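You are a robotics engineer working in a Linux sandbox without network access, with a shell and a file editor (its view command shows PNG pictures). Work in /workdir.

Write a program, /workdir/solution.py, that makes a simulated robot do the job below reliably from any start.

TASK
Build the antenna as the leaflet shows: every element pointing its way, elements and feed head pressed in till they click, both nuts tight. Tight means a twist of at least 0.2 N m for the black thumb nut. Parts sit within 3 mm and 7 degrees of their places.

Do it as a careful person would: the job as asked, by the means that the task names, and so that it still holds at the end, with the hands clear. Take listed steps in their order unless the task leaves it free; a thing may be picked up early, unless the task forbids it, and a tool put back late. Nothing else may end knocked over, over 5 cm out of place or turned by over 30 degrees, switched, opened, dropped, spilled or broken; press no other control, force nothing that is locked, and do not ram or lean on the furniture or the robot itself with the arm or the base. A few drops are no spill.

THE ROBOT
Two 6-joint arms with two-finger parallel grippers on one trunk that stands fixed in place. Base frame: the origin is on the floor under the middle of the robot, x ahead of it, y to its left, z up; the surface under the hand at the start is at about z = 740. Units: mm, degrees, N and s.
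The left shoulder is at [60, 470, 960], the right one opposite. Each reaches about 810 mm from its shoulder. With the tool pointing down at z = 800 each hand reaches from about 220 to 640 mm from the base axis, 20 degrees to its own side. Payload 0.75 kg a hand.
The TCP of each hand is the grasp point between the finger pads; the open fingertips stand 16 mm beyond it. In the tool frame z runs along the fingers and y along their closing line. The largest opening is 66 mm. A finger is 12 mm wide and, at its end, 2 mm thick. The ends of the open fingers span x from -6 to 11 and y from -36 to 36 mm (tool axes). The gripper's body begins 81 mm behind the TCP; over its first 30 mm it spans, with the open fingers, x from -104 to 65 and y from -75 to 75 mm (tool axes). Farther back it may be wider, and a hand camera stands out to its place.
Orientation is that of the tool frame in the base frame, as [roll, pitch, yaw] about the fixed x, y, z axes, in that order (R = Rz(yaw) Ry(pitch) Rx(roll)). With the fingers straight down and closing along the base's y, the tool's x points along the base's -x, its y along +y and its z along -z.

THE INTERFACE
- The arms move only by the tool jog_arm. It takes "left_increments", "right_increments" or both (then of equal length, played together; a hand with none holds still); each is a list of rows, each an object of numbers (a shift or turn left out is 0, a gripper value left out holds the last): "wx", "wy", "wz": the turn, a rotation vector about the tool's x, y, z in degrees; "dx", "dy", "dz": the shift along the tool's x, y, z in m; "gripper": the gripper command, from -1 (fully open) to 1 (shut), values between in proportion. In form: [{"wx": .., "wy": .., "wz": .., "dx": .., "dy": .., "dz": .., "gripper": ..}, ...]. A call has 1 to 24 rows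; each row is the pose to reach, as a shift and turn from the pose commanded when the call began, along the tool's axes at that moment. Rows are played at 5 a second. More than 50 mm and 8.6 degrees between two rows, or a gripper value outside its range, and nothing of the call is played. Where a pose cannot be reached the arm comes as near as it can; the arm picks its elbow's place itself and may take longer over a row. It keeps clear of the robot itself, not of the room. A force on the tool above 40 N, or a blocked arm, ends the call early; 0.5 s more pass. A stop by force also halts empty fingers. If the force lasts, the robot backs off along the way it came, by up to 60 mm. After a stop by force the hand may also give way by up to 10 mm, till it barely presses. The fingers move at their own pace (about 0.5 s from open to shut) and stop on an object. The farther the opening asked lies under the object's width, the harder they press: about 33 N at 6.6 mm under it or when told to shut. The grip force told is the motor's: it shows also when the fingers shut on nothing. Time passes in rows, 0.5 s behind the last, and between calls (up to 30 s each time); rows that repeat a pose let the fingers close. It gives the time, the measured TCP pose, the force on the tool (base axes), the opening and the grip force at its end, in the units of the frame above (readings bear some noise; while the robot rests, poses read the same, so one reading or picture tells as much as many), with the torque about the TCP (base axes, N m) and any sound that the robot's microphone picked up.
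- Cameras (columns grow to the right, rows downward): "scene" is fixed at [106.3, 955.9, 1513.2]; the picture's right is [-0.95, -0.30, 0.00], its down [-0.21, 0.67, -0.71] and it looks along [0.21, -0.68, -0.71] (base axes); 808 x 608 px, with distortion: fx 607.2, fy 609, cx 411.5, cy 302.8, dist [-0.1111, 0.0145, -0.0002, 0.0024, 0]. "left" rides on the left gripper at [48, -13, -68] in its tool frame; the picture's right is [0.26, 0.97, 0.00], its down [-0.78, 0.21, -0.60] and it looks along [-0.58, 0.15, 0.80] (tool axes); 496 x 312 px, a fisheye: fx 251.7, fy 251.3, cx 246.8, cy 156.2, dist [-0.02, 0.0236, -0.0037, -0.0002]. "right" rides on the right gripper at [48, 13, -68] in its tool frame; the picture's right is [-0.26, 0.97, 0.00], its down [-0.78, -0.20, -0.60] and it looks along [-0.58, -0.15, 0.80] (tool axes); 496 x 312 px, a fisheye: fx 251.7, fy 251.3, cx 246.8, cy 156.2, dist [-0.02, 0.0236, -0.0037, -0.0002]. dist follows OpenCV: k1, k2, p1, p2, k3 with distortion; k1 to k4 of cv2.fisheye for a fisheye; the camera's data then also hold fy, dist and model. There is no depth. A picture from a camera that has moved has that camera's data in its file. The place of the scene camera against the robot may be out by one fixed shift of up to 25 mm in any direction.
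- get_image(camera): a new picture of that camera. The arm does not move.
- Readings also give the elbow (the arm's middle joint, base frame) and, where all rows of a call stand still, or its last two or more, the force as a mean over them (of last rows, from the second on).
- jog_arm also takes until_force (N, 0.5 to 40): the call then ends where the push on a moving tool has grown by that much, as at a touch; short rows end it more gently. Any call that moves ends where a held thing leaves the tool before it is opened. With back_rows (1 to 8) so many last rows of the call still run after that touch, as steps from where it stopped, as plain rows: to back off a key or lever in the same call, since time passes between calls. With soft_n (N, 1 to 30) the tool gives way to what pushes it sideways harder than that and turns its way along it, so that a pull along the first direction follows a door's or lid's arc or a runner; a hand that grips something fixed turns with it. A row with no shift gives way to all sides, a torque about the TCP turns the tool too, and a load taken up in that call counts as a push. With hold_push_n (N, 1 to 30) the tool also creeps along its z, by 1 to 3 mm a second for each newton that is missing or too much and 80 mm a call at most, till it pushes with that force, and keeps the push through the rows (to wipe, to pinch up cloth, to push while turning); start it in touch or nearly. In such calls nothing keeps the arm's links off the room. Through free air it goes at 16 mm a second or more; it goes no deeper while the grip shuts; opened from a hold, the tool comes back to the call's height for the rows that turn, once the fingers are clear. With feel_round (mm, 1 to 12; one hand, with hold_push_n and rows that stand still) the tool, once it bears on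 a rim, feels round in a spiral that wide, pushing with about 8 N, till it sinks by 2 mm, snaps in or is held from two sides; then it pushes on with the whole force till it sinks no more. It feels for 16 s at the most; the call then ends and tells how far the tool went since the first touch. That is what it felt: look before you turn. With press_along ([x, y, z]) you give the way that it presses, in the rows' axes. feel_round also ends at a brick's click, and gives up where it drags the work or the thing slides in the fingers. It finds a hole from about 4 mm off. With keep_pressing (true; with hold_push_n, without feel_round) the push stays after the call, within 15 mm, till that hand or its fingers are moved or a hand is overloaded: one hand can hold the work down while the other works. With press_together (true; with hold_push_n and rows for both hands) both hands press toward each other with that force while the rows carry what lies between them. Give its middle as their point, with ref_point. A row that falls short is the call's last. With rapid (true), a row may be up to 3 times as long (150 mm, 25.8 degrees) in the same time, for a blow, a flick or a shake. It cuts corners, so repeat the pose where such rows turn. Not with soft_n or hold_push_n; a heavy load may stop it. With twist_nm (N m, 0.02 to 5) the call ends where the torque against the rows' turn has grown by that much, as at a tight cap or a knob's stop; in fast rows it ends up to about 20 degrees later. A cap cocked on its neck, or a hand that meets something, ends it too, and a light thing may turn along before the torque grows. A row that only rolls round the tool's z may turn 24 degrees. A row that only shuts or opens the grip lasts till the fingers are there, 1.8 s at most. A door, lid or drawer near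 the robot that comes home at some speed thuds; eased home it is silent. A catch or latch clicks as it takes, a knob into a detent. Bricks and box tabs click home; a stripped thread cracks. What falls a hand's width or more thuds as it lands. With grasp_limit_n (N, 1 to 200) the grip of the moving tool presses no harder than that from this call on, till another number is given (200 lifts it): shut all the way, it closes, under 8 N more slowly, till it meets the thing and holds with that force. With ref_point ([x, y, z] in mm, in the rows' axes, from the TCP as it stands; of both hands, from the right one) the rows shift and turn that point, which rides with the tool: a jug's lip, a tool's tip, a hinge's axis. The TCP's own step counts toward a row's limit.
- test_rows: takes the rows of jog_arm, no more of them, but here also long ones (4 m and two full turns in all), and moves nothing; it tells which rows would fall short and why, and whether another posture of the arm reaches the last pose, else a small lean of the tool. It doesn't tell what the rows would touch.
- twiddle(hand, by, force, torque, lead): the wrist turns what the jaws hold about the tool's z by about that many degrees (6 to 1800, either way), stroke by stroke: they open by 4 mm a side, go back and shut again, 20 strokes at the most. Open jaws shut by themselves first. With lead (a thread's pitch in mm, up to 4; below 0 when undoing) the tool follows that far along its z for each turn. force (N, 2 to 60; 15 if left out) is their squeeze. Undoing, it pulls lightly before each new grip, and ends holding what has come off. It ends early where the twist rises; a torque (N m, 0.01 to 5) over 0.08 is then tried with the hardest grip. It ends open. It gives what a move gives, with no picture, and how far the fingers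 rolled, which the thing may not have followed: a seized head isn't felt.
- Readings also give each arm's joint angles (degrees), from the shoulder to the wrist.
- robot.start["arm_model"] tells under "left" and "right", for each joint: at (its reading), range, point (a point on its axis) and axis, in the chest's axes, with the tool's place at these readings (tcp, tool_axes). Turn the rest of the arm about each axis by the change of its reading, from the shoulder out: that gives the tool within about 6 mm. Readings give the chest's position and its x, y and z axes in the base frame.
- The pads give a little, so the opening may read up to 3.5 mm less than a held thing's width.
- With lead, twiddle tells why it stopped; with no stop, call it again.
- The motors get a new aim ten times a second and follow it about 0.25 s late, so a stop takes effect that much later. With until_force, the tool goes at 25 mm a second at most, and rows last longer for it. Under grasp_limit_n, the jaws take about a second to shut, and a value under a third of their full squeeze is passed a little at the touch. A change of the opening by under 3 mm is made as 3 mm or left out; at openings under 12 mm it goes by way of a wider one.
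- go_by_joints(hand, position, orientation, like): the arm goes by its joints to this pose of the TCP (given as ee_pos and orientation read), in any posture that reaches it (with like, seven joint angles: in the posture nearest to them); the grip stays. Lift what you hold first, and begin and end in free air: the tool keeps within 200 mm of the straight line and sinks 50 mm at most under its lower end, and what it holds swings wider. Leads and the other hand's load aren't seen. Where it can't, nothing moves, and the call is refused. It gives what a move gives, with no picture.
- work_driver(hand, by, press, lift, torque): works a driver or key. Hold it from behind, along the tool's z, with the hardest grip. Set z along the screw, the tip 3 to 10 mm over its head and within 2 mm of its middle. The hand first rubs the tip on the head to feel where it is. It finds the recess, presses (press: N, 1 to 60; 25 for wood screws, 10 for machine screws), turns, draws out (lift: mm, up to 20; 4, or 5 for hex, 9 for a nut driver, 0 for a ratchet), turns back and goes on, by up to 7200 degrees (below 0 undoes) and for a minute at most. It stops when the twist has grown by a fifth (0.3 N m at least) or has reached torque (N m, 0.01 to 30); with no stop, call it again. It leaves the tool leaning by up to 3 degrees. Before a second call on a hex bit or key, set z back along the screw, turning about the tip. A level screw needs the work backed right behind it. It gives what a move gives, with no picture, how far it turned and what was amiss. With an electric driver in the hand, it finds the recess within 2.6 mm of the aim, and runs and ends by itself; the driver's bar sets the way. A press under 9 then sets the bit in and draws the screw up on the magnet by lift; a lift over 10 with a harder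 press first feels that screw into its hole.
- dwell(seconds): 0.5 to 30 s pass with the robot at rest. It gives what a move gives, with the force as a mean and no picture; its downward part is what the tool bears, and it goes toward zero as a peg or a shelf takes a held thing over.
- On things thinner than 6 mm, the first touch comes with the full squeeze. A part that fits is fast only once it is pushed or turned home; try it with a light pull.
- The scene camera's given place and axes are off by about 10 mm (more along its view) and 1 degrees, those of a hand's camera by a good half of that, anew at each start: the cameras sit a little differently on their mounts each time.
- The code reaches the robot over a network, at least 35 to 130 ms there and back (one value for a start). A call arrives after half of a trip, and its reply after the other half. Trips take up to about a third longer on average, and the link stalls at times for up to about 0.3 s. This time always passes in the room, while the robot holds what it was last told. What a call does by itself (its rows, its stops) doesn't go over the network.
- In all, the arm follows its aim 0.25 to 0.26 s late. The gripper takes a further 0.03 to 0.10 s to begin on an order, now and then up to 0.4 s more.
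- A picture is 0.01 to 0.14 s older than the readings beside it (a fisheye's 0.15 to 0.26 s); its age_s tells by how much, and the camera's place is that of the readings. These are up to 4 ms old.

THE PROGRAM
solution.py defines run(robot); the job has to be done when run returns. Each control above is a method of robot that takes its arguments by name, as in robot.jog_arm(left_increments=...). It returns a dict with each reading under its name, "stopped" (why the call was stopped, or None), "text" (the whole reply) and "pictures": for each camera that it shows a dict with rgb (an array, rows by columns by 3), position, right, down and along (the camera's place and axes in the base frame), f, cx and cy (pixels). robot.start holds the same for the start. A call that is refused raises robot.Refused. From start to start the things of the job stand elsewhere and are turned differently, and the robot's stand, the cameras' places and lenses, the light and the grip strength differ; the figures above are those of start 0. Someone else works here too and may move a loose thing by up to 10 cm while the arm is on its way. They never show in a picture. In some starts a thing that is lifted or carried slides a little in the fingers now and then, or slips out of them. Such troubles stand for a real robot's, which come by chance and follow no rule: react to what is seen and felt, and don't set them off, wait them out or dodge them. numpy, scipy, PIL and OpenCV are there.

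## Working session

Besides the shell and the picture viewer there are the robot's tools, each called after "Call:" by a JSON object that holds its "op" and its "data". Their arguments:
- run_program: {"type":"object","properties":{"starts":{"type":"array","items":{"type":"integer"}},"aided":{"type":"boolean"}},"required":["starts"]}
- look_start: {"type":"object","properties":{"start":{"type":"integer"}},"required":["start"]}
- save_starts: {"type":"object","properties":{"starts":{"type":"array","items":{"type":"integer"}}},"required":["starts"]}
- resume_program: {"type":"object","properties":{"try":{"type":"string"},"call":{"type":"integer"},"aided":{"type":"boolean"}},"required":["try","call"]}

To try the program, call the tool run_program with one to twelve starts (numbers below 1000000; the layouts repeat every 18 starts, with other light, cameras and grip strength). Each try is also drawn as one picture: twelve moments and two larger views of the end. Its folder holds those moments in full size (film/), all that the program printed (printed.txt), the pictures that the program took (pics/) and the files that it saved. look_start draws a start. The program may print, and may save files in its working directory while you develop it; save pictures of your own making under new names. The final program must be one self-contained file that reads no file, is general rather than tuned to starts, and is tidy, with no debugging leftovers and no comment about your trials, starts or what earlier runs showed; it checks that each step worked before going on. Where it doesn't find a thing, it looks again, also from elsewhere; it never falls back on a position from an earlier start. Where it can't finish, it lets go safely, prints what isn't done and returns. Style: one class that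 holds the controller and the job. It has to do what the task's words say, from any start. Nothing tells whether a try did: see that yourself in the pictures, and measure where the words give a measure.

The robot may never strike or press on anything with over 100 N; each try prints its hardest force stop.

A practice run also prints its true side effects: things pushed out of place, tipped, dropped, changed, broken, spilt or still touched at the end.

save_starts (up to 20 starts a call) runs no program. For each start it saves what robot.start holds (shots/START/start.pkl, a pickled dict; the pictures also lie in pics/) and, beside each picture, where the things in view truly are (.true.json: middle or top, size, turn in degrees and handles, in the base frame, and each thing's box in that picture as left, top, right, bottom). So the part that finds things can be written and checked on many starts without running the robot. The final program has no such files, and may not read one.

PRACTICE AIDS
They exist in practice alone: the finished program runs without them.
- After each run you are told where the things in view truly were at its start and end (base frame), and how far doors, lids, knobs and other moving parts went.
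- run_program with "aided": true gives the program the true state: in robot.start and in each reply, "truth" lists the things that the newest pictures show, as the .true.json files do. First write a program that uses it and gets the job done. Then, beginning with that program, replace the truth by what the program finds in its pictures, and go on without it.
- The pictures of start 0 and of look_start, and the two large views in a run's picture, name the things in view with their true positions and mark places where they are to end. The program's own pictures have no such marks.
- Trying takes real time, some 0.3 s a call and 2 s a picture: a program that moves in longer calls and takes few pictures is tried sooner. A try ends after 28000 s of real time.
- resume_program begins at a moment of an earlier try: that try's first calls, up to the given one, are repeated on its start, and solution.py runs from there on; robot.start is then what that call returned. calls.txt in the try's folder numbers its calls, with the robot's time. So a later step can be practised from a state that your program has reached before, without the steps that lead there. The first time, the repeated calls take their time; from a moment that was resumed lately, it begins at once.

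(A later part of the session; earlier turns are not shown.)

```bash
cd /workdir; cat src/j_route.py src/l_job.py
```

```text
    # ------------------------------------------------------------ choosing how to hold a part

    def nearby(self, arm, thing, places):
        """The points of the surroundings that a hand can come near when it is at work on a part at some places."""
        points, places = self.surroundings(arm, thing, hands=False), places.reshape(-1, 4, 4)[:, :3, 3]
        reach = thing.shape.radius * 2 + 260
        return points[((points > places.min(0) - reach) & (points < places.max(0) + reach)).all(1)]

    @staticmethod
    def posture_costs(arm, widths, poses):
        """What speaks against having the hand, opened for these widths, at these poses; the things around aside."""
        costs = lean(poses) / 20
        for width in np.unique(widths):
            some, opening = np.broadcast_to(widths == width, costs.shape), round(width + GAPE)
            costs[some] += brushing(headroom(hand_shape(arm.side, opening), poses[some]), .5, 3)
            for back, up, weight in ((0, 0, 1), (STANDOFF, 0, .3), (0, STANDOFF, .3)):
                some = some & np.isfinite(costs)
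                costs[some] += weight * strain(arm.side, move(z=up) @ poses[some] @ move(z=-back), opening)
        return costs

    @staticmethod
    def misfit(arm, thing, grasp):
        """The cost of a part's being in the way of the hand that is to take it by a grasp."""
        return crowding(clearance(hand_shape(arm.side, round(grasp['width'] + 5)), grasp['pose'], thing.shape.cloud, 2), -.3, 1)

    @staticmethod
    def access(arm, grasp, pose, points):
        """The cost of the tightness of the open hand's way to a grasp of a part at a pose."""
        hand, room = hand_shape(arm.side, round(grasp['width'] + GAPE)), 7.
        for back in (0, 10, 24, STANDOFF):
            room = clearance(hand, pose @ grasp['pose'] @ move(z=-back), points, room) if room > BRUSH else room
        return float(brushing(room, 1, 7))

    @staticmethod
    def roofing(thing, pose, points):
        """The cost of a part's lying under something, so that it cannot be raised straight up."""
        above = points[points[:, 2] > apply(pose, thing.shape.corners)[:, 2].max() + 5]
        return 3. * any(clearance(thing.shape, move(z=height) @ pose, above, 4) < 4 for height in range(15, 125, 18))

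    def taking(self, arm, thing, grasps):
        """The costs of picking a part up by each grasp, and a closer check of one: added cost and the open hand's stance."""
        points, ways = self.nearby(arm, thing, thing.pose), stances(thing, grasps)
        costs = ways['cost'] + self.posture_costs(arm, ways['width'], thing.pose @ ways['pose'])
        costs += self.roofing(thing, thing.pose, points)

        @functools.lru_cache(None)
        def check(index):
            cost, way = cheapest(costs[index], lambda k: self.misfit(arm, thing, ways[index, k])
                                 + self.access(arm, ways[index, k], thing.pose, points))
            return cost - costs[index].min(), ways[index, way]
        return costs.min(1), check

    def reach_cost(self, thing):
        """The cost of the easiest way to pick a part up."""
        takes = [self.taking(arm, thing, thing.grasps) for arm in self.arms]
        return min(cheapest(costs, lambda index: check(index)[0])[0] for costs, check in takes)

    def setting(self, arm, thing, grasps, goals, usable):
        """The costs of setting a part at one of the goals by each grasp, and a closer check of one: added cost and goal."""
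        points, costs = self.nearby(arm, thing, goals), np.full((len(grasps), len(goals)), np.inf)
        costs[usable] = self.posture_costs(arm, grasps['width'][usable, None], goals @ grasps['pose'][usable, None])
        costs += .6 * (headroom(thing.shape, goals) - headroom(thing.shape, goals).min())

        @functools.lru_cache(None)
        def check(index):
            cost, goal = cheapest(costs[index], lambda k: self.access(arm, grasps[index], goals[k], points), 30)
            return cost - costs[index].min(), goal
        return costs.min(1), check

    def meeting(self, giver, thing, held, wanted, points):
        """The cost of passing a part from one grasp to another, and the part's best pose for that."""
        holds = [(giver, held), (self.other(giver), wanted)]
        hands = [hand_shape(arm.side, round(grasp['width'] + GAPE)) for arm, grasp in holds]
        giving = apply(held['pose'], hands[0].cloud)
        room = min(clearance(hands[1], wanted['pose'] @ move(z=-back), giving, 10) for back in (0, 20))
        cost = crowding(room, 3, 10) + self.misfit(holds[1][0], thing, wanted)
        if cost == np.inf:
            return cost, None
        poses, costs = meeting_poses(*[grasp['pose'] for _, grasp in holds[::giver.side]])
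        for arm, grasp in holds:
            costs += strain(arm.side, poses @ grasp['pose']) + strain(arm.side, poses @ grasp['pose'] @ move(z=-STANDOFF)) / 2

        def trouble(index):
            bodies = [(thing.shape, poses[index])] + [(hand, poses[index] @ grasp['pose']) for hand, (_, grasp) in zip(hands, holds)]
            return crowding(min(min(clearance(*body, points, 22), headroom(*body)) for body in bodies), 18, 22)
        extra, index = cheapest(costs, trouble, 40)
        return cost + extra, None if index is None else poses[index]

    def route(self, thing, goals, mounting=True):
        """The cheapest way of a part to one of the goals: its cost, its holds (arm, grasp) in turn,
        the open hand's stance for the first of them, and that goal."""
        holder, best = self.holder(thing), Record(cost=HOPELESS, holds=None)
        grasps = np.append(thing.grasps, holder.grasp) if holder else thing.grasps
        last = np.arange(len(grasps)) == len(grasps) - 1
        takes = {arm.name: (np.where(last & (arm is holder), 0, np.inf), lambda index: (0., None)) if holder
                 else self.taking(arm, thing, grasps) for arm in self.arms}
        usable = np.isfinite(np.minimum(takes['left'][0], takes['right'][0])) | (grasps['passing'] & bool(holder))
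        usable = grasps['firm'] if mounting else usable
        sets = {arm.name: self.setting(arm, thing, grasps, goals, usable) for arm in self.arms}
        points = self.surroundings(self.arms[0], thing, hands=False)
        points = points[points[:, 2] > TABLE + 30]
        for hops, first in itertools.product(range(4 if mounting else 2 if holder else 1), self.arms):
            arms = ([first, self.other(first)] * 2)[:hops + 1]
            costs = [takes[first.name][0]] + [np.where(last & bool(holder), np.inf, grasps['cost'] + 7)] * hops
            costs[-1] = costs[-1] + sets[arms[-1].name][0]
            costs[1:-1] = [np.where(grasps['passing'], cost, np.inf) for cost in costs[1:-1]]
            layers = [np.argsort(cost)[:min(500, np.isfinite(cost).sum())] for cost in costs]
            if not min(map(len, layers)):
                continue
            edges = [passing_costs(grasps['pose'][a], grasps['pose'][b]) for a, b in zip(layers, layers[1:])]

            def check_node(layer, node):
                index = layers[layer][node]
                return ((takes[first.name][1](index)[0] if layer == 0 else 0)
                        + (sets[arms[-1].name][1](index)[0] if layer == hops else 0))

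            def check_edge(layer, a, b):
                return self.meeting(arms[layer], thing, grasps[layers[layer][a]], grasps[layers[layer + 1][b]], points)[0]

            cost, chain = cheapest_chain([cost[layer] for cost, layer in zip(costs, layers)], edges, check_node, check_edge, best.cost)
            if chain:
                best = Record(cost=cost, holds=[(arm, grasps[layer[node]].copy()) for arm, layer, node in zip(arms, layers, chain)],
                              stance=takes[first.name][1](layers[0][chain[0]])[1],
                              goal=goals[sets[arms[-1].name][1](layers[-1][chain[-1]])[1]])
        return best

    # ------------------------------------------------------------ the job

    def leaflet_steps(self):
        """What goes where, in the leaflet's order. The rods point to either side in turn, the upper ones against the lower."""
        def add(kind, paint, base, place, skill):
            part = next(thing for thing in self.things if (thing.kind, thing.paint) == (kind, paint)
                        and all(step.part is not thing for step in steps))
            steps.append(Record(number=len(steps), kind=kind, paint=paint, base=base, place=place, skill=skill, part=part,
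                                thing=None, begun=False, home=skill == 'slip_on', done=False, proud=THREAD * (kind == 'nut')))
            return part

        def add_elements(base, first):
            for index, (colour, place) in enumerate(zip(COLOURS, SOCKETS)):
                add('element', colour, base, move(0, -place, 8) @ turn('z', first + 180 * index), 'plug_in')

        steps = []
        add_elements(self.boom, 0)
        add('spacer', 'brass', self.boom, move(0, 0, 10), 'slip_on')
        add('spacer', 'white', self.boom, move(0, -FAR_STUD, 10), 'slip_on')
        upper = add('upper boom', 'many', self.boom, move(0, 0, 40), 'slip_on')
        for stud in (0, FAR_STUD):
            add('nut', 'black', upper, move(0, -stud, NUT_HEIGHT / 2), 'slip_on')
        add_elements(upper, 180)
        add('feed head', 'white', upper, move(0, -FEED_SOCKET, 11), 'plug_in')
        return steps

    def foresee(self, step, whole=True):
        """What it will cost to mount a step's part, or just to pick it up, once the steps before are done."""
        thing, poses = step.part, [thing.pose for thing in self.things]
        if thing.pose is None:
            return HOPELESS
        for earlier in self.steps[:step.number]:
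            earlier.part.pose = earlier.base.pose @ earlier.place
        cost = self.route(thing, step.base.pose @ step.place @ thing.same).cost if whole else self.reach_cost(thing)
        for other, pose in zip(self.things, poses):
            other.pose = pose
        return cost

    def allot(self):
        """Of two like parts, gives the earlier step the one that would be harder to get at later on."""
        for early, late in itertools.combinations(self.steps, 2):
            if (early.kind, early.paint) == (late.kind, late.paint):
                costs = []
                for _ in range(2):
                    costs.append(sum(min(self.foresee(step), 45) for step in (early, late)))
                    early.part, late.part = late.part, early.part
                if costs[1] < costs[0]:
                    early.part, late.part = late.part, early.part

    def make_way(self, step):
        """Lays a step's part elsewhere if the growing antenna would bar the way to it."""
        thing = step.part
        if thing.pose is None:
            self.search(thing)
        if self.holder(thing) or self.foresee(step, False) > self.reach_cost(thing) + 2.5:
            self.relocate(thing, lambda: self.foresee(step), HOPELESS if self.holder(thing) else self.foresee(step) - 2)

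    def choose(self, step):
        """The part for a step: the one in hand, else one whose place is known, for choice the one allotted to it."""
        things = [thing for thing in self.things if thing.loose and (thing.kind, thing.paint) == (step.kind, step.paint)]
        return min(things, key=lambda thing: (not self.holder(thing), thing.pose is None, thing is not step.part))

    @staticmethod
    def target(step):
        """Where a step's part is to be when the hand lets go of it."""
        return move(z=step.proud) @ step.base.pose @ step.place

    def mount(self, step):
        """Sets a step's part in its place, unless an earlier try has left it there, and looks whether it is there."""
        thing, goal, step.begun, views = self.choose(step), step.base.pose @ step.place, True, []
        if thing.pose is None:
            self.search(thing)
        far, turned = gap(self.target(step) @ thing.same, thing.pose)
        if self.holder(thing) or not step.home or not ((far < 3.5) & (turned < 14)).any():
            arm, twisted = self.fetch(thing, goal @ thing.same)
            getattr(self, step.skill)(arm, step, inv(goal) @ twisted)
            views.append(self.look(arm))
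        self.inspect(thing, self.target(step), views)
        thing.loose, step.thing = False, thing

    def carry_out(self, step):
        if step.thing is None or step.thing.loose:
            self.mount(step)
        if step.kind == 'nut':
            self.tighten(step)
        step.done = True

    def inspect(self, thing, goal, views):
        """Checks by sight that a part sits at its place; from more sides if the views at hand leave doubt."""
        for yaw in (0, 70, -70):
            if yaw or not views:
                views = views + self.look_at(self.arms, apply(goal, thing.shape.middle), 200, turn('z', yaw) @ DOWN, thing)
            result = fit(views, thing.shape, goal, [1, 1, 1, 1, 1, 1], self.screens(thing), (4, 2, 1.5))
            if result.count > 12 and result.score > (.45 if yaw else .55):
                thing.pose = result.pose if thing.kind == 'upper boom' else goal
                return
        self.lose(thing)
        raise RuntimeError(f'the {thing.paint} {thing.kind} is not at its place')

    def recover(self):
        """Draws both hands clear after a mishap, and sees to it that the next try goes another way."""
        if self.tried:
            self.shun(*self.tried, 3)
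        self.tried = None
        for arm in self.arms:
            self.manage(self.check_load, arm)
        for arm in sorted(self.arms, key=lambda arm: arm.load is not None):
            if not arm.parked and self.room(arm, arm.pose, self.surroundings(arm)) < 10:
                if arm.load:
                    self.manage(self.lift_out, arm)
                else:
                    self.manage(self.line, arm, arm.pose @ move(z=-STANDOFF), min(OPEN, arm.opening + 4))

    @staticmethod
    def manage(action, *arguments):
        """Tells whether an action went well; if not, prints why."""
        try:
            action(*arguments)
            return True
        except (RuntimeError, ValueError) as trouble:
            print(trouble)
            return False

    def attempt(self, action, *arguments, tries=12):
        for _ in range(tries):
            if self.manage(action, *arguments):
                return True
            self.recover()
        return False

    def stand_down(self):
        """Lays down what a hand still holds, and takes both hands away."""
        self.attempt(self.empty_hands, tries=3)
        for arm in self.arms:
            self.attempt(self.park, arm, tries=3)

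    def build(self):
        if self.attempt(self.survey, tries=2):
            self.allot()
            for step in self.steps:
                self.attempt(self.make_way, step, tries=3)
            for step in self.steps:
                if not self.attempt(self.carry_out, step):
                    break
        self.stand_down()
        undone = [f'{step.paint} {step.kind}' for step in self.steps if not step.done]
        print('Not done: ' + ', '.join(undone) if undone else 'The antenna is built.')


def run(robot):
    Antenna(robot).build()
```

```bash
cd /workdir; cat src/k_skill.py
```

```text
    # ------------------------------------------------------------ handling parts

    def grip(self, arm, thing, grasp):
        """Shuts the fingers and checks that they have the part. The pads set it straight but for their own plane."""
        off = to_step(inv(thing.pose @ grasp['pose']) @ arm.pose)
        grasp['pose'] = grasp['pose'] @ to_pose(off * [1, 0, 1, 0, 1, 0])
        self.set_fingers(arm, SHUT)
        if not grasp['width'] - 4.5 < arm.opening < grasp['width'] + 3.5:
            self.set_fingers(arm, max(arm.opening, grasp['width']) + GAPE)
            self.line(arm, arm.pose @ move(z=-STANDOFF))
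            self.other(arm).examined = 0
            raise RuntimeError(f'the {arm.name} hand missed the {thing.paint} {thing.kind}')
        arm.load, arm.grasp, arm.misses, arm.examined = thing, grasp, 0, 0

    def release(self, arm):
        """Opens the fingers a little and draws the hand back."""
        arm.load = None
        self.set_fingers(arm, arm.grasp['width'] + GAPE)
        self.line(arm, arm.pose @ move(z=-STANDOFF))

    def check_load(self, arm):
        if arm.load and arm.opening < arm.grasp['width'] - 4.8 - .2 * max(0, arm.grasp['width'] - 8):
            thing, arm.load = arm.load, None
            self.lose(thing)
            raise RuntimeError(f'the {thing.paint} {thing.kind} slipped out of the {arm.name} hand')

    def close_in(self, arm, thing, grasp):
        """Brings the open fingers round a part."""
        goal = thing.pose @ grasp['pose']
        self.line(arm, goal @ move(z=-20), grasp['width'] + GAPE)
        self.settle(arm, goal @ move(z=-20), [1.5, 1.5, 2.5, 1.5, 1.5, 1.5])
        self.line(arm, goal @ move(z=-1), pace=6)
        self.settle(arm, goal, [1, 1, .7, 1.5, 1.5, 1.5])

    @staticmethod
    def ways_out(thing, start, points):
        """Ways for a hand that starts at a pose to raise a part: straight up, or after drawing it from under something.
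        The long boom may have to be swung round under that thing before it can be drawn out."""
        along = unit(thing.pose[:3, np.ptp(thing.shape.corners, axis=0).argmax()] * [1, 1, 0] + 1e-6)
        draws = [(0, 0, course) for course in [*apply(turn('z', np.arange(0, 360, 30)), along), -start[:3, 2]]]
        roof = points[distance(thing.shape, apply(inv(move(z=40) @ thing.pose), points)) < 0]
        if thing.kind == 'upper boom' and len(roof):
            draws += itertools.product((25, 50), range(-64, 65, 6), (along, -along))
        pivot = move(*(roof.mean(0) if len(roof) else start[:3, 3]))
        yield [move(z=STANDOFF) @ start]
        for up, length, (first, swing, course) in itertools.product((7, 16, 30), (25, 50, 90, 140, 170, 220), draws):
            about = pivot @ turn('z', swing) @ inv(pivot)
            raised, begun, drawn = move(*np.outer(course, (0, first, first + length))) @ move(z=up) @ start
            yield [raised, *[begun, about @ begun] * (swing != 0), about @ drawn, move(z=STANDOFF) @ about @ drawn]

    def way_out(self, arm, thing, start, width):
        """The best way to raise a part: out of a hole or off a stud, then from under what is above it. None if none is free."""
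        points, hand = self.nearby(arm, thing, thing.pose), hand_shape(arm.side, round(width))
        free = next((up for up in range(0, 80, 4) if clearance(thing.shape, move(z=up) @ thing.pose, points, 0) > -2), 0)
        ways, held = list(self.ways_out(thing, move(z=free) @ start, points)), inv(start) @ thing.pose

        def trouble(index):
            corners = np.array([move(z=free) @ start, *ways[index], move(z=60) @ ways[index][-1]])
            cost = strain(arm.side, corners[1:-1], width).max() / 3
            if cost == np.inf or abs(np.diff(solve_joints(arm.side, corners @ inv(TIP)), axis=0)).max() > 150:
                return np.inf
            for a, b in list(zip(corners, corners[1:]))[::-1]:
                for pose in between(a, b, np.linspace(1, 0, int(np.dot(gap(a, b), (1, 3)) / 7) + 1, False)):
                    needed = min(6, np.dot(gap(corners[0], pose), (1, 3)) / 4 - 4)
                    lack = max(0, needed - min(clearance(hand, pose, points, 6), clearance(thing.shape, pose @ held, points, 6)))
                    cost += lack ** 2 / 20
                    if lack > 7:
                        return np.inf
            return cost
        index = cheapest(np.array([gap(start, way[-1])[0] / 60 for way in ways]), trouble, len(ways))[1]
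        return None if index is None else ways[index]

    def lift_out(self, arm):
        for pose in self.way_out(arm, arm.load, arm.pose, arm.opening) or [move(z=STANDOFF) @ arm.pose]:
            self.line(arm, pose, pace=8)
        self.check_load(arm)

    @staticmethod
    def shun(thing, grasp, cost, far=12, turned=25):
        """Makes a grasp, and those like it, less attractive."""
        thing.grasps['cost'] += cost * (np.array(gap(thing.grasps['pose'], grasp['pose'])).T < (far, turned)).all(1)

    def pick(self, arm, thing, grasp, stance):
        """Picks a part up, unless it turns out to lie otherwise than was thought."""
        self.tried, like = (thing, grasp), thing.pose @ stance['pose']
        if grasp['cost'] < 12 and not self.way_out(arm, thing, like, grasp['width']):
            return self.shun(thing, grasp, 12, 30, 40)
        middle = (like[:3, 3] + apply(thing.pose, thing.shape.middle if thing.kind == 'upper boom' else (0, 0, 0))) / 2
        views = self.look_at([arm], middle, 190, like @ turn('x', 20 * arm.side), thing)
        if views and not self.confirm(thing, views):
            return
        pose = thing.pose @ stance['pose'] @ move(z=-STANDOFF)
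        wide = min(self.room(arm, pose, self.surroundings(arm), OPEN), body_room(arm.side, pose[None], OPEN)[0] - 15) > 8
        self.park(self.other(arm))
        self.travel(arm, pose, OPEN if wide else stance['width'] + GAPE)
        if self.confirm(thing, views + [self.look(arm)]):
            self.close_in(arm, thing, stance)
            self.grip(arm, thing, grasp)
            self.lift_out(arm)
            if stance['width'] > grasp['width']:
                self.examine(arm)

    def hand_over(self, giver, grasp):
        """Passes a part to the other hand, unless it turns out to sit otherwise than was thought."""
        thing, taker, self.tried = giver.load, self.other(giver), (giver.load, grasp)
        pose = self.meeting(giver, thing, giver.grasp, grasp, self.surroundings(giver, hands=False))[1]
        if gap(pose, thing.pose)[0] > 3 or gap(pose, thing.pose)[1] > 3:
            self.park(taker)
            self.travel(giver, pose @ giver.grasp['pose'])
            self.check_load(giver)
        self.travel(taker, thing.pose @ grasp['pose'] @ move(z=-STANDOFF), min(OPEN, grasp['width'] + 35))
        if self.measure_load(giver, self.look(taker)):
            self.close_in(taker, thing, grasp)
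            self.grip(taker, thing, grasp)
            self.release(giver)
            self.park(giver)
            self.check_load(taker)

    def fetch(self, thing, goals, mounting=True):
        """Gets a part into a hand that can set it at one of the goals. Gives that arm and that goal."""
        self.empty_hands(thing)
        for _ in range(12):
            if thing.pose is None:
                self.search(thing)
            route, holder = self.route(thing, goals, mounting), self.holder(thing)
            if not route.holds:
                if not (mounting and self.relocate(thing, lambda: self.route(thing, goals).cost)):
                    break
            elif not holder:
                self.pick(route.holds[0][0], thing, route.holds[0][1], route.stance)
            elif len(route.holds) > 1:
                self.hand_over(holder, route.holds[1][1])
            else:
                return holder, route.goal
        raise RuntimeError(f'the {thing.paint} {thing.kind} cannot be brought to its place')

    def free_places(self, thing):
        """Poses in which a part may be laid on the bench; first those that are handy and need little tilting."""
        holder, ways = self.holder(thing), thing.resting
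        if holder:
            ways = np.concatenate([ways, [np.eye(4), placed(DOWN @ inv(holder.grasp['pose']), 0)]])
        x, y, yaw = (axis.ravel() for axis in np.meshgrid(np.arange(-215, 120, 45), np.arange(-600, 300, 50), np.arange(0, 360, 45)))
        spots = self.boom.pose @ move(x, y, FLOOR) @ turn('z', yaw + 22 * (y % 100 > 0))
        poses = (spots[:, None] @ move(*-thing.shape.middle * [1, 1, 0]) @ ways).reshape(-1, 4, 4)
        poses = move(z=-headroom(thing.shape, poses)) @ poses
        for rest in self.things:
            if (rest.kind, thing.kind) == ('rest', 'upper boom'):
                spots = rest.pose @ move(0, np.arange(-40, 41, 20), 10) @ turn('z', np.array([[0], [180]]))
                poses = np.concatenate([poses, (spots[:, :, None] @ move(*-thing.shape.middle) @ thing.resting).reshape(-1, 4, 4)])
        poses = poses[self.vacant(apply(poses, thing.shape.corners[::5]), ()).all(1)]
        costs = (norm(apply(poses, thing.shape.middle)[:, :2] - (340, 80), axis=1) + self.dice.uniform(0, 250, len(poses))
                 + 4 * angle_between(poses[:, 2, :3], thing.pose[2, :3]) * (holder is None))
        points = self.surroundings(self.arms[0], thing, hands=False)
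        points = points[points[:, 2] < TABLE + 50]
        room = 8 if thing.kind == 'upper boom' else 20
        return (pose for pose in poses[np.argsort(costs)]
                if clearance(thing.shape, pose, points[points[:, 2] > TABLE + headroom(thing.shape, pose) + 2], room) >= room)

    def relocate(self, thing, prospect=float, bound=HOPELESS):
        """Lays a part down elsewhere, if there is a place for which prospect() gives a cost under a bound."""
        def with_drops(poses):
            return (move(z=np.array([2.5, 7, 14]))[:, None] @ poses).reshape(-1, 4, 4)
        places, options, holder, pose = self.free_places(thing), [], self.holder(thing), thing.pose
        for _ in range(40):
            goals = np.array(list(itertools.islice(places, 8)))
            if len(options) > 3 or not len(goals):
                break
            route = self.route(thing, with_drops(goals), False)
            if route.holds:
                thing.pose = self.bedded(thing, route.goal, 20)
                if holder:
                    holder.load = None
                cost = prospect()
                options += [(route.cost + cost, thing.pose)] * bool(cost < bound)
                thing.pose = pose
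                if holder:
                    holder.load = thing
        if options:
            self.lay_down(*self.fetch(thing, with_drops(min(options, key=lambda option: option[0])[1]), False))
        return bool(options)

    def empty_hands(self, apart=None):
        for arm in self.arms:
            if arm.load and arm.load is not apart and not self.relocate(arm.load):
                raise RuntimeError(f'the {arm.name} hand finds no place to lay its part down')

    def lay_down(self, arm, goal):
        pose = goal @ arm.grasp['pose']
        self.park(self.other(arm))
        self.travel(arm, move(z=25) @ pose)
        self.check_load(arm)
        self.line(arm, move(z=2) @ pose, pace=6)
        self.settle(arm, pose, [4, 4, .8, 2, 2, 3])
        thing = arm.load
        self.release(arm)
        thing.pose = self.bedded(thing, goal, 20)

    # ------------------------------------------------------------ mounting parts

    def aim(self, arm, step, twist, height, tolerances=(.5, .5, 2.2, 1.2, 1.2, 1.2)):
        """Holds a part at a height above its place. twist: which of its like ways round it is to take.
        Gives the pose that the part is to have, as the hand's camera sees it."""
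        thing = arm.load
        foot = (0, thing.shape.middle[1], thing.shape.corners[:, 2].min())
        self.park(self.other(arm))
        self.travel(arm, move(z=height + 14) @ step.base.pose @ step.place @ twist @ arm.grasp['pose'])
        for above in (height + 4, height):
            self.check_load(arm)
            view = self.look(arm)
            if not self.measure_load(arm, view):
                raise RuntimeError(f'the {thing.paint} {thing.kind} has shifted in the {arm.name} hand')
            site = self.site(view, step)
            pose = move(z=above) @ site @ twist @ arm.grasp['pose']
            self.line(arm, pose, pace=5)
            self.settle(arm, pose, tolerances, apply(inv(twist @ arm.grasp['pose']), foot))
        return site

    def feel_in(self, arm, force):
        """Lowers a part with a force, feeling round for its hole or its stud."""
        down = -arm.tool[2, :3]
        self.line(arm, move(z=-1) @ arm.pose)
        if not self.jog(arm, np.zeros((5, 6)), hold_push_n=force, press_along=down.tolist(), feel_round=3)['stopped']:
            self.jog(arm, np.outer((2, 4, 6, 8), np.r_[down, 0, 0, 0]), until_force=.5)     # a stop sets the command back
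        arm.lead = SAG

    def press(self, arm, forces):
        """Presses straight down with one force after the other, until something is heard to snap in."""
        for last, force in zip((3, *forces), forces):
            if self.snapped or self.bear(arm, arm.joints, np.linspace(last, force, 4)[[1, 2, 3, 3]], until_force=38):
                break
        self.bear(arm, arm.joints, [-1])

    @staticmethod
    def offset(site, thing):
        """How far a part is beside a place, and how far above it."""
        x, y, z = apply(inv(site) @ thing.pose, thing.shape.middle) - thing.shape.middle
        return np.hypot(x, y), z

    def give_up_try(self, arm, trouble):
        self.check_load(arm)
        arm.misses += 1
        self.lift_out(arm)
        self.examine(arm)
        raise RuntimeError(f'the {arm.load.paint} {arm.load.kind} {trouble}')

    def plug_in(self, arm, step, twist):
        """Presses an element or the feed head into its square hole until it snaps."""
        thing = arm.load
        height = HOVER - thing.shape.corners[:, 2].min() - step.place[2, 3]
        site = self.aim(arm, step, twist, height)
        self.snapped = False
        self.feel_in(arm, 12)
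        beside, above = self.offset(site, thing)
        if beside < 3.5 and above < height - 6:
            self.press(arm, (16, 26))
        if not self.snapped and (beside > 3.5 or not -6 < self.offset(site, thing)[1] < 6):
            self.give_up_try(arm, 'did not go into its hole')
        self.release(arm)
        thing.pose = site @ twist
        if not self.snapped:
            self.thumb(arm, thing)
        step.home = self.snapped
        if not step.home:
            raise RuntimeError(f'the {thing.paint} {thing.kind} did not snap in')

    def thumb(self, arm, thing):
        """Presses on the top of a part with the shut fingers, which hold more than their grip on it does."""
        pose = thing.pose @ arm.grasp['pose']
        corner = np.clip(-20 * pose[2, 0], -4.5, 4.5)       # where a leaning fingertip touches
        pose = placed(pose, apply(thing.pose, (0, 0, thing.shape.corners[:, 2].max()))) @ move(-corner)
        self.line(arm, move(z=12) @ pose, SHUT)
        self.settle(arm, move(z=8) @ pose, [.7, .7, 2, 2, 2, 3])
        self.line(arm, move(z=1) @ pose, pace=4)
        self.press(arm, (8, 16, 26, 33, 36))
        self.line(arm, move(z=10) @ pose, pace=6)
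        self.line(arm, arm.pose @ move(z=-STANDOFF), arm.grasp['width'] + GAPE)

    @staticmethod
    def over_stud(step, thing):
        """The height above its place at which a part just clears the stud."""
        return BOOM_TOP + STUD_TOP + HOVER - thing.shape.corners[:, 2].min() - (step.base.pose @ step.place)[2, 3]

    def slip_on(self, arm, step, twist):
        """Lowers a spacer or a nut over its stud, or the upper boom over both."""
        thing = arm.load
        height = self.over_stud(step, thing)
        site = self.aim(arm, step, twist, height, (.5, .5, 2, .4, 1, .15) if thing.kind == 'upper boom' else (.5, .5, 2.2, 1.2, 1.2, 3))
        for _ in range(4):
            self.feel_in(arm, 9)
            beside, above = self.offset(site, thing)
            if beside > 4.5 or above < step.proud - 4:
                break
            if above < step.proud + 2.5:
                return self.release(arm)
            self.line(arm, move(z=above + 1.5) @ site @ twist @ arm.grasp['pose'])
        self.give_up_try(arm, 'did not go on')

    def stroke(self, seat):
        """The arm that can turn a nut farthest in one stroke, and the poses of its hand along that stroke, a row apart.
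        Upright, the hand turns about the wrist's axis; where that is out of reach, it leans and swings round the nut."""
        options = []
        for arm, tilt in itertools.product(self.arms, range(-32, 33, 8)):
            poses = (seat @ turn('z', -np.arange(0, 540, 7.5)) @ move(z=3 + abs(tilt) / 15) @ DOWN
                     @ turn('y', tilt) @ move(0 if tilt else TIP[0, 3], 0, 5))
            joints = solve_joints(arm.side, poses @ inv(TIP))
            for first, count in itertools.product(range(48), range(7, 24, 2)):
                some = joints[first:first + count]
                if leeway(some).min() > 3 and abs(np.diff(some, axis=0)).max() < 20:
                    cost = abs(tilt) / 4 - count + 2 * crowding(leeway(some).min(), 3, 15)
                    options.append((cost, arm, poses[first:first + count]))
        if not options:
            raise RuntimeError('neither hand can turn the nut')
        return min(options, key=lambda option: option[0])[1:]

    def wring(self, arm, path, idle):
        """Turns a seated nut on in small steps, to well beyond the twist that is asked for. Tells whether it got tight.
        idle: the twist that is read while the nut runs freely."""
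        twists = [0.]
        while len(twists) < 13 and twists[-1] < 1.5 * TIGHT:
            self.follow(arm, (arm.joints + (path[1] - path[0]) / 3)[None])
            twists.append(self.reply[arm.name + '_moment'][2] - idle)
        return max(twists) > 1.1 * TIGHT

    def tighten(self, step):
        """Screws a nut down stroke by stroke, bearing lightly on it, until it is seen to be down and felt to be tight."""
        nut, seat = step.thing, step.base.pose @ step.place
        arm, poses = self.stroke(seat)
        path, idling, seated, tight = solve_joints(arm.side, poses @ inv(TIP)), [], False, False
        self.park(self.other(arm))
        self.travel(arm, poses[0] @ move(z=-STANDOFF), NUT_WIDTH + 20)
        self.line(arm, poses[0])
        for _ in range(int(THREAD * 60 / len(poses)) + 8):
            self.settle(arm, poses[0], [1.2, 1.2, 2, 2, 2, 5])
            self.set_fingers(arm, SHUT)
            gone = arm.opening < NUT_WIDTH - 5
            if seated:
                seated, tight = False, self.wring(arm, path, np.median(idling or [.06]))
            elif not gone:
                seated = self.bear(arm, path[1:] - path[0] + arm.joints, [4], twist_nm=.15)
                idling += [self.reply[arm.name + '_moment'][2]] * (not seated)
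            self.set_fingers(arm, NUT_WIDTH + 20)
            self.follow(arm, path[gap(poses, arm.pose)[1].argmin()::-1])
            if tight:
                nut.pose = fit([self.look(arm)], nut.shape, seat, [1, 1, 3, 1, 1, 1], self.screens(nut), (6, 4, 2, 1.5)).pose
                tight = self.offset(seat, nut)[1] < 1.6
            if tight or gone:
                break
        self.line(arm, arm.pose @ move(z=-STANDOFF))
        if gone:
            nut.loose = True
            self.lose(nut)
        if gone or not tight:
            raise RuntimeError('the nut has come off its stud' if gone else 'the nut is not tight')
```

```bash
cd /workdir; cat dev/devrun.py; cat src/g_plan.py
```

```text
import sys,os,time,traceback; sys.path.insert(0,'/workdir/dev')
from dbg import *
import main
T0=time.time(); LIMIT=11000
def say(*a):
    with open('notes.txt','a') as f: print(*a,file=f)
class Proxy:
    def __init__(s,robot,n=0): s.robot=robot; s.n=n; s.start=robot.start; s.Refused=robot.Refused; s.pics=0
    def __getattr__(s,name):
        f=getattr(s.robot,name)
        def g(**k):
            s.n+=1; r=f(**k)
            if time.time()-T0>LIMIT: raise TimeoutError('dev limit')
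            if name=='get_image': s.pics+=1
            else:
                rows=k.get('left_increments') or k.get('right_increments')
                with open('log.pkl','ab') as fh: pickle.dump((s.n,name,sys._getframe(2).f_code.co_name if name=='jog_arm' else '',{a:(len(b),b[-1]) if 'incr' in a else b for a,b in k.items()},{a:b for a,b in r.items() if a.startswith(('left_','right_')) or a in('t','stopped')}),fh)
                txt=[l for l in r['text'].split('\n') if l.strip() and not l.startswith(('left_','right_','chest','t:','left joints','right joints','stops so far'))]
                if k.get('until_force')==.5 and r['stopped'] and 'heard' not in r['text']: pass
                elif txt and name!='dwell' or 'hold_push_n' in k and 'twist_nm' not in k or 'heard' in r['text']: say(f'   #{s.n}',name,*[f'{a[:6]}={b}' for a,b in k.items() if 'incr' not in a and a not in('hand','press_along')],' | '.join(txt).replace('; the commanded pose is now the measured one','').replace('tool went since the first touch','went').replace('it sank and bears again, or is held from two sides','sank')[:400])
            return r
        return g
def P6(P): return None if P is None else np.r_[P[:3,3],Rotation.from_matrix(P[:3,:3]).as_euler('xyz',degrees=True)].round(1).tolist()
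def nm(t): return f'{t.paint} {t.kind}{t.number}'
class Dev(Antenna):
    def look(s,arm):
        v=super().look(arm); os.makedirs('views',exist_ok=True); s.nv=getattr(s,'nv',0)+1; v.n=s.nv
        d=dict(vars(v),image=v.image.astype('u1'),mask=None,things=[(t.number,t.pose) for t in s.things],arms=[(a.pose,a.opening) for a in s.arms],mount=arm.mount,call=s.robot.n)
        pickle.dump(d,open(f'views/{s.nv}.pkl','wb')); return v
    def save(s,tag):
        s.read(s.robot.dwell(seconds=.5)); os.makedirs('ck',exist_ok=True)
        st={k:v for k,v in vars(s).items() if k not in('robot','reply')}
        masks=[a.masks for a in s.arms]
        for a in s.arms: a.masks={}
        keep=[(t,t.grasps) for t in s.things if hasattr(t,'grasps')]
        for t,_ in keep: t.grasps=None
        pickle.dump(st,open(f'ck/{s.robot.n}.pkl','wb'))
        for t,g in keep: t.grasps=g
        for a,m in zip(s.arms,masks): a.masks=m
        say(f'== ck {s.robot.n} {tag} t={s.reply["t"]:.0f} real={time.time()-T0:.0f} cpu={time.process_time():.0f} view={getattr(s,"nv",0)}')
def restore(c,path):
    st=pickle.load(open(path,'rb')); vars(c).update(st); G={}; refresh(c)
    for t in c.things:
        if hasattr(t,'grasps'):
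            if (t.kind,t.paint) not in G: G[t.kind,t.paint]=make_grasps(t.kind,t.shape)
            t.grasps=G[t.kind,t.paint]; t.same,t.alike,t.resting=attitudes(t.kind,t.shape)
    for t in c.things: vars(t).setdefault('vain_searches',0)
    if not hasattr(c.steps[0],'begun'): c.steps=c.leaflet_steps()
    c.snapped=False
    if not hasattr(c,'dice'): c.dice=np.random.default_rng(0)
    return c
def begin(robot,cls=Dev):
    if robot.start['t']>1:
        path=open('/workdir/dev/resume.txt').read().strip(); c=restore(cls.__new__(cls),path)
        c.robot=Proxy(robot,int(os.path.basename(path)[:-4])); c.read(robot.start); return c,True
    return cls(Proxy(robot)),False
def gs(g):
    P=g['pose']; return 'w%.0f p%s z%s y%s'%(g['width'],P[:3,3].round(1).tolist(),P[:3,2].round(2).tolist(),P[:3,1].round(1).tolist())
def st(P): return to_step(P).round(1).tolist()
def wrapm(name,report):
    f=getattr(Antenna,name)
    def g(s,*a,**k):
        pre=report(s,None,*a,**k); r=f(s,*a,**k); report(s,(r,pre),*a,**k); return r
    setattr(Dev,name,g)
LAST={}
_fit=main.fit
def fit2(*a,**k):
    r=_fit(*a,**k); LAST.setdefault('fits',[]).append(r); del LAST['fits'][:-60]; return r
main.fit=fit2
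def r_route(s,o,t,*a,**k):
    if o and not getattr(s,'quiet',0): say(f' #{s.robot.n} route',nm(t),'%.1f'%o[0].cost,*[a.name[0]+' '+gs(g) for a,g in o[0].holds or []],'ASKEW' if o[0].holds and o[0].stance is not None and o[0].stance['width']>o[0].holds[0][1]['width'] else '')
def r_confirm(s,o,t,v):
    if not o: LAST['fits']=[]; return t.pose
    F=LAST['fits']; say(f'  v{s.nv} confirm',o[0],st(inv(o[1])@t.pose),'head %.1f'%headroom(t.shape,t.pose),'flat %.2f/%d free %.2f last %.2f/%d'%(F[-3].score,F[-3].count,F[-2].score,F[-1].score,F[-1].count))
def r_load(s,o,a,v):
    if not o:
        r=s.fit_load(a,[v],a.load.pose[None]); say(f'  v{s.nv} load','own' if v.side==a.side else 'other',st(inv(a.load.pose)@r.pose),'sc %.2f/%d'%(r.score,r.count),'ex'*a.examined)
def r_examine(s,o,a):
    if not o: LAST['fits']=[]; return a.grasp['pose'].copy()
    F=LAST['fits']; say(f'  v{s.nv} examine',st(o[1]@inv(a.grasp['pose'])),'firm',a.grasp['firm'],'merits',[round(merit(f)) for f in F[1:7]],'best %.2f/%d'%(lambda b:(b.score,b.count))(max(F,key=merit)),len(F))
def r_site(s,o,v,step):
    if o: b=LAST['fits'][-1]; LAST['site']=o[0]; say('   site',st(inv(step.base.pose@step.place)@o[0]),'sc %.2f/%d'%(b.score,b.count))
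def r_press(s,o,a,*x,**k):
    r=st(inv(LAST['site'])@a.load.pose) if a.load and 'site' in LAST else None
    if not o: return r
    say('   feel',o[1],'->',r,s.snapped,a.opening)
def r_press2(s,o,a,forces):
    if not o: return a.pose,s.robot.n
    say('   press','held' if a.load else 'thumb','calls',s.robot.n-o[1][1]-1,(a.pose[:3,3]-o[1][0][:3,3]).round(1),'SNAP' if s.snapped else 'no',LAST.pop('F',''))
def r_bear(s,o,a,p,f,**k):
    if o and 'until_force' in k: LAST['F']=LAST.get('F','')+str(np.round(s.reply[a.name+'_contact_force']).astype(int).tolist()).replace(' ','')

def r_inspect(s,o,t,goal,v):
    if o: b=LAST['fits'][-1]; say(f'  v{s.nv} inspect',st(inv(goal)@b.pose),'sc %.2f/%d'%(b.score,b.count))
def quiet(name):
    f=getattr(Antenna,name)
    def g(s,*a,**k):
        s.quiet=getattr(s,'quiet',0)+1
        try: return f(s,*a,**k)
        finally: s.quiet-=1
    setattr(Dev,name,g)
quiet('foresee')
main.print=lambda *a: say('!!',*a)
def r_settle(s,o,a,goal,tol,point=(0,0,0)):
    if not o: LAST['trace']=[(a.pose,a.joints)]; return s.robot.n
    T=LAST.pop('trace')
    if not o[0] or s.robot.n-o[1]>8:
        say('   settle',o[0],s.robot.n-o[1],(apply(a.pose,point)-apply(goal,point)).round(1),st(a.pose@inv(goal))[3:])
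        say('     trace',a.joints.round(),*[(apply(P,point)-apply(goal,point)).round(1).tolist() for P,J in T]); say('     tracej',*[(J-a.joints).round(2).tolist() for P,J in T])
def r_follow(s,o,a,*x,**k):
    if o and 'M' in LAST: LAST['M'].append(s.reply[a.name+'_moment'][2])
    if o and 'trace' in LAST: LAST['trace'].append((a.pose,a.joints))
def r_grip(s,o,a,t,g):
    if not o: return a.pose
    say(f'  #{s.robot.n} grip',a.name,a.opening,'moved',st(inv(o[1])@a.pose))
for n,r in dict(follow=r_follow,route=r_route,confirm=r_confirm,measure_load=r_load,site=r_site,settle=r_settle,grip=r_grip,feel_in=r_press,press=r_press2,bear=r_bear,inspect=r_inspect,examine=r_examine).items(): wrapm(n,r)
def refresh(c):
    for t in c.things:
        if t.kind=='element': t.shape=element(t.paint)
        if t.number==0: t.shape=robot_base()
        if t.kind=='feed head': t.shape=feed_head()
        if t.kind=='nut': t.shape=thumb_nut()
        if t.kind=='stand': t.shape=stand()
        if t.kind=='base plate': t.shape=base_plate()
        if t.kind=='spacer': t.shape=spacer(t.paint)
        if t.kind=='upper boom': t.shape=upper_boom()

def r_wring(s,o,a,p,idle):
    if not o: LAST['M']=[]
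    else: say('   wring',o[0],'idle',idle,LAST.pop('M'),a.opening)
def r_tighten(s,o,step):
    if o: say('   tight h %.1f'%s.offset(step.base.pose@step.place,step.thing)[1])
def r_stroke(s,o,seat):
    if o: say('   stroke',o[0][0].name,len(o[0][1]),lean(o[0][1][0]).round())
def r_carry(s,o,step):
    if o: s.save(f'step {s.steps.index(step)} {step.paint} {step.kind}')
def r_survey(s,o):
    if o: say(P6(s.boom.pose),[len(a.sightings) for a in s.arms],[t.kind for t in s.things[23:]],'missing',[nm(t) for t in s.missing()]); s.save('survey')
def r_reloc(s,o,t,p):
    if not o: say('  relocate',nm(t),P6(t.pose))
def r_search(s,o,t,*a):
    say('  search',nm(t),*([P6(t.pose)] if o else ['...']))
for n,r in dict(wring=r_wring,tighten=r_tighten,stroke=r_stroke,carry_out=r_carry,survey=r_survey,search=r_search).items(): wrapm(n,r)
quiet('relocate'); _rl=Dev.relocate
def _reloc(s,t,*p):
    say('  relocate',nm(t),P6(t.pose)); r=_rl(s,t,*p); say('  relocated',r,P6(t.pose)); return r
Dev.relocate=_reloc
def _manage(action,*a):
    try: action(*a); return True
    except (RuntimeError,ValueError) as e:
        say('!!',e if isinstance(e,RuntimeError) else traceback.format_exc()); return False
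Dev.manage=staticmethod(_manage)

def r_lift(s,o,a):
    if not o: return a.pose
    d=a.pose[:3,3]-o[1][:3,3]
    if norm(d[:2])>8 or d[2]>50: say('   lift',d.round())
wrapm('lift_out',r_lift)

# ---------------------------------------------------------------- planning: room, grasps and routes from hand to hand

SHUT = 0.
STANDOFF, HOVER = 40., 4.5
HOPELESS = 70.                              # the cost from which a way is not worth trying
BRUSH = -2.5                                # the room with which a hand may brush past a thing, for want of a better way
GAPE = 9.                                   # by how much the fingers open beyond what they are to take


@functools.lru_cache(maxsize=None)
def hand_shape(side, width):
    """Fingers, rail, motor, camera and wrist; all but the fingers with some room to spare."""
    body = [box((-33, 25), (-78, 78), (-133, -84)), box((-111, -30), (-25, 25), (-163, -94)),
            box((33, 65), (-17 - 13 * side, 17 - 13 * side), (-111, -75)), box((-45, 45), (-36, 36), (-260, -125))]
    fingers = [finger_solid(k, width, (0, 53, 63, 80)) for k in (1, -1)]
    return make_shape([(corners, 'black') for corners in fingers + body], spacing=6.)


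def clearance(shape, pose, points, limit=16.):
    """How far a shape at a pose keeps from the points, up to a limit."""
    local = (points - pose[:3, 3]) @ pose[:3, :3]
    local = local[((local > shape.bounds[:, 0].min(0) - limit) & (local < shape.bounds[:, 1].max(0) + limit)).all(1)]
    for planes, (low, high) in zip(shape.planes, shape.bounds):
        near = local[((local > low - limit) & (local < high + limit)).all(1)]
        limit = min(limit, (near @ planes[:, :3].T + planes[:, 3]).max(1).min(initial=limit))
        if limit < BRUSH:
            break
    return max(limit, -4.)


def headroom(shape, poses):
    """How far a shape keeps above the bench top."""
    return (poses[..., 2, :3] @ shape.corners.T).min(-1) + poses[..., 2, 3] - TABLE


def crowding(room, least, enough):
    """The cost of having so little room."""
    return np.where(room < least, np.inf, 6 * np.clip((enough - room) / (enough - least), 0, 1) ** 2)


def brushing(room, least, enough):
    """The same where less room than the least will do as a last resort, as the soft arm gives way."""
    return crowding(np.maximum(room, least), least, enough) + 3 * crowding(room, BRUSH, least) + 8 * (room < least)


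def body_room(side, poses, width):
    """How far a hand at these poses keeps from the zones round its base and shoulder that the robot will not enter."""
    finger = np.array([(0, 2, 0), (-10, 9, -21), (8, 9, -21), (-15, 17, -42), (13, 17, -42), (-28, 26, -66), (22, 28, -66)])
    finger = finger + [0, width / 2, 0]
    points = np.vstack([finger, finger * [1, -1, 1], box((-30, 22), (-70, 70), (-90, -130)),
                        box((-108, -70, 62), (0,), (-90,)), (-108, 0, -160)])
    room, near = np.full(poses.shape[:-2], 99.), (poses[..., 0, 3] < 380) & (poses[..., 2, 3] < 1000)
    x, y, z = np.moveaxis(apply(poses[near], points), -1, 0)
    room[near] = np.minimum(np.maximum(x - 176, z - 835), np.maximum(np.hypot(x - 60, y - 470 * side) - 104, z - 916)).min(-1)
    return room


def strain(side, poses, width=OPEN):
    """The cost of having the fingertips at these poses, for the nearness of the joints' limits and of the robot itself."""
    return crowding(leeway(solve_joints(side, poses @ inv(TIP))), 2, 18) + crowding(body_room(side, poses, width), 4, 26)


def lean(poses):
    return angle_between(poses[..., :3, 2], (0, 0, -1))


def pinches(frames, width, pitches, depths, cost, firm=False, passing=False):
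    """Grasps that close along the y of one of the frames. depths: how far the tips pass its origin, and what that costs.
    A firm grasp will do to mount the part, a passing one to hold it between two others."""
    rows = [(pose @ turn('y', pitch) @ turn('z', flip) @ move(z=depth), width, cost + extra + min(abs(pitch), 60) / 30,
             firm and abs(pitch) <= 45, passing and pitch % 30 == 0 and not extra)
            for pose, pitch, flip, (depth, extra) in itertools.product(frames, pitches, (0, 180), depths.items())]
    return np.array(rows, [('pose', float, (4, 4)), ('width', float), ('cost', float), ('firm', bool), ('passing', bool)])


def make_grasps(kind, shape):
    all_round, slanted = range(-180, 180, 15), range(-45, 46, 15)
    if kind == 'element':
        end = shape.corners[:, 0].max()
        sets = [pinches([DOWN], 18, all_round, {3: 0, 0: 1, -2: 3}, 0, firm=True),
                pinches([move(z=-6) @ turn('x', 90) @ DOWN], 28, all_round, {3: 0}, 5)]
        for along, pitch in itertools.product((21, 31, 42, 54, 70, 90, 115, end - 6), slanted):
            if along < end - 4:
                corner, frames = 4.9 * abs(np.sin(np.radians(pitch))), move(along) @ turn('x', np.arange(0, 360, 15)) @ DOWN
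                depths = {(past - corner) / np.cos(np.radians(pitch)): cost for past, cost in ((8, 0), (5, .3), (3.8, 1), (2.7, 2.5))}
                sets.append(pinches(frames, 8, [pitch], depths, 1 + abs(along - 42) / 20, passing=along <= 70))
    elif kind == 'feed head':
        sides = turn('z', np.array([0, 90])) @ DOWN
        sets = [pinches(sides, 22, all_round, {4: 0, 0: 1, -3: 2}, 0, firm=True, passing=True),
                pinches(move(z=-20) @ sides, 8, all_round, {3: 0}, 2, passing=True)]
    elif kind == 'upper boom':
        sets = [pinches([move(0, -174 - off, -10) @ turn('y', roll) @ turn('z', 90) @ DOWN], 20, slanted, {6: 0, 3: 1},
                        (off / 16) ** 2, firm=roll == 0 and abs(off) < 30, passing=abs(off) < 30)
                for off in (0, -12, 12, -26, 26, -42, 42) for roll in (0, 90, 180, 270)]
    else:
        sides = move(z=1.5 * (kind == 'nut')) @ turn('z', np.arange(0, 180, 15)) @ DOWN
        ends = [sides] + [turn('x', 180) @ sides] * (kind == 'spacer')
        width = 2 * shape.corners[:, 0].max()
        sets = [pinches(np.concatenate(ends), width, slanted, {4: 0, 1: 1, -2: 3}, 0, firm=True, passing=True),
                pinches(sides, width, (-120, -105, -90, -75, -60, 60, 75, 90, 105, 120, 150, 180, -150), {4: 0, 1: 1}, 1)]
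    return np.concatenate(sets)


def stances(thing, grasps):
    """For each grasp, the ways in which the open hand may stand: square to the part, or askew, so that the pads turn it."""
    yaws = {'element': (0, -20, 20, -40, 40, -60, 60), 'feed head': (0, -20, 20)}.get(thing.kind, (0,))
    yaw, pitch = np.array([(yaw, 0) for yaw in yaws] + [(0, 10)] * (thing.kind == 'upper boom')).T
    ways, square = np.repeat(grasps[:, None], len(yaw), 1), thing.pose @ grasps['pose'][:, None]
    ways['pose'] = inv(thing.pose) @ placed(turn('y', pitch) @ turn('z', yaw) @ square, square[..., :3, 3])
    ways['width'] = np.minimum(ways['width'] + abs(yaw) * (ways['width'] < 10) / 3 + (abs(yaw) + pitch) / 4, OPEN - GAPE)
    ways['cost'] += 7 * (abs(yaw) + pitch > 0) + abs(yaw) / 8
    return ways


def attitudes(kind, shape):
    """The turns of a part that leave it the same, that leave it looking nearly the same, and in which it lies at rest."""
    quarters, spins, plain = np.arange(0, 360, 90), turn('z', np.arange(0, 360, 15)), np.eye(4)[None]
    if kind == 'element':
        rolls = turn('x', quarters)
        return plain, rolls, turn('y', np.degrees(4.3 / shape.corners[:, 0].max())) @ rolls[1:]
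    if kind == 'upper boom':
        rolls = move(z=-10) @ turn('y', quarters) @ move(z=10)
        return plain, rolls, rolls
    if kind == 'feed head':
        faces = np.concatenate([turn('x', quarters), turn('y', quarters[1::2])])
        return turn('z', quarters), faces, faces[1:]
    ends = turn('x', quarters[::2])
    if kind == 'nut':
        return spins, ends, ends
    return np.concatenate([spins, spins @ ends[1]]), plain, np.concatenate([ends, turn('x', 90) @ spins[::2]])


def cheapest(costs, extra, patience=400):
    """The least sum of a cost and of extra(its index), which is worked out only where it matters; and that index."""
    best = np.inf, None
    for index in np.argsort(costs)[:patience]:
        if not costs[index] < best[0] - .3:
            break
        best = min(best, (costs[index] + extra(index), index), key=lambda pair: pair[0])
    return best


def cheapest_chain(nodes, edges, check_node, check_edge, bound, patience=1500):
    """The cheapest way through layers of nodes with matrices of edges between them. The checks give further costs."""
    checked, best = set(), (bound, None)
    for _ in range(patience):
        totals, back = nodes[0], []
        for edge, node in zip(edges, nodes[1:]):
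            sums = totals[:, None] + edge
            back.append(sums.argmin(0))
            totals = sums[back[-1], np.arange(len(node))] + node
        chain = [totals.argmin()]
        total = totals[chain[0]]
        if not total < best[0] - 1:
            break
        for pointers in back[::-1]:
            chain.insert(0, pointers[chain[0]])
        for item in [*enumerate(chain), *zip(itertools.count(), chain, chain[1:])]:
            if item not in checked and total < best[0]:
                checked.add(item)
                costs, check = (nodes, check_node) if len(item) == 2 else (edges, check_edge)
                extra = check(*item)
                costs[item[0]][item[1:]] += extra
                total += extra
        if total < best[0]:
            best = total, chain
    return best


def meeting_poses(left, right):
    """Poses of a part at which two hands with these grasps might meet in front of the robot, and their costs."""
    x, y, z, yaw, pitch, roll = (axis.ravel() for axis in np.meshgrid(
        (350, 410), (0, 70), TABLE + np.array([150, 190]), (0, -30, 30), (0, 30), (0, -25, 25)))
    down = unit(left[:3, 2] + right[:3, 2])
    across = frame((left[:3, 3] + right[:3, 3]) / 2, down, np.cross(left[:3, 2], right[:3, 2]))
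    poses = move(x, y, z) @ turn('z', yaw) @ turn('y', -pitch) @ turn('x', roll) @ turn('x', 180) @ inv(across)
    return poses, (x - 350) / 200 + (z - TABLE - 150) / 40 + (abs(yaw) + pitch + abs(roll)) / 100


def passing_costs(held, wanted):
    """A first estimate of the costs of passing a part from each of some grasps to each of others."""
    angle = angle_between(held[:, None, :3, 2], wanted[:, :3, 2])
    apart = norm(held[:, None, :3, 3] - wanted[:, :3, 3], axis=-1)
    crossed = abs(held[:, :3, 1] @ wanted[:, :3, 1].T) < .3
    return np.where((angle > 65) & (angle < 150) & ((apart > 14) | crossed), abs(angle - 100) / 30, np.inf)
```

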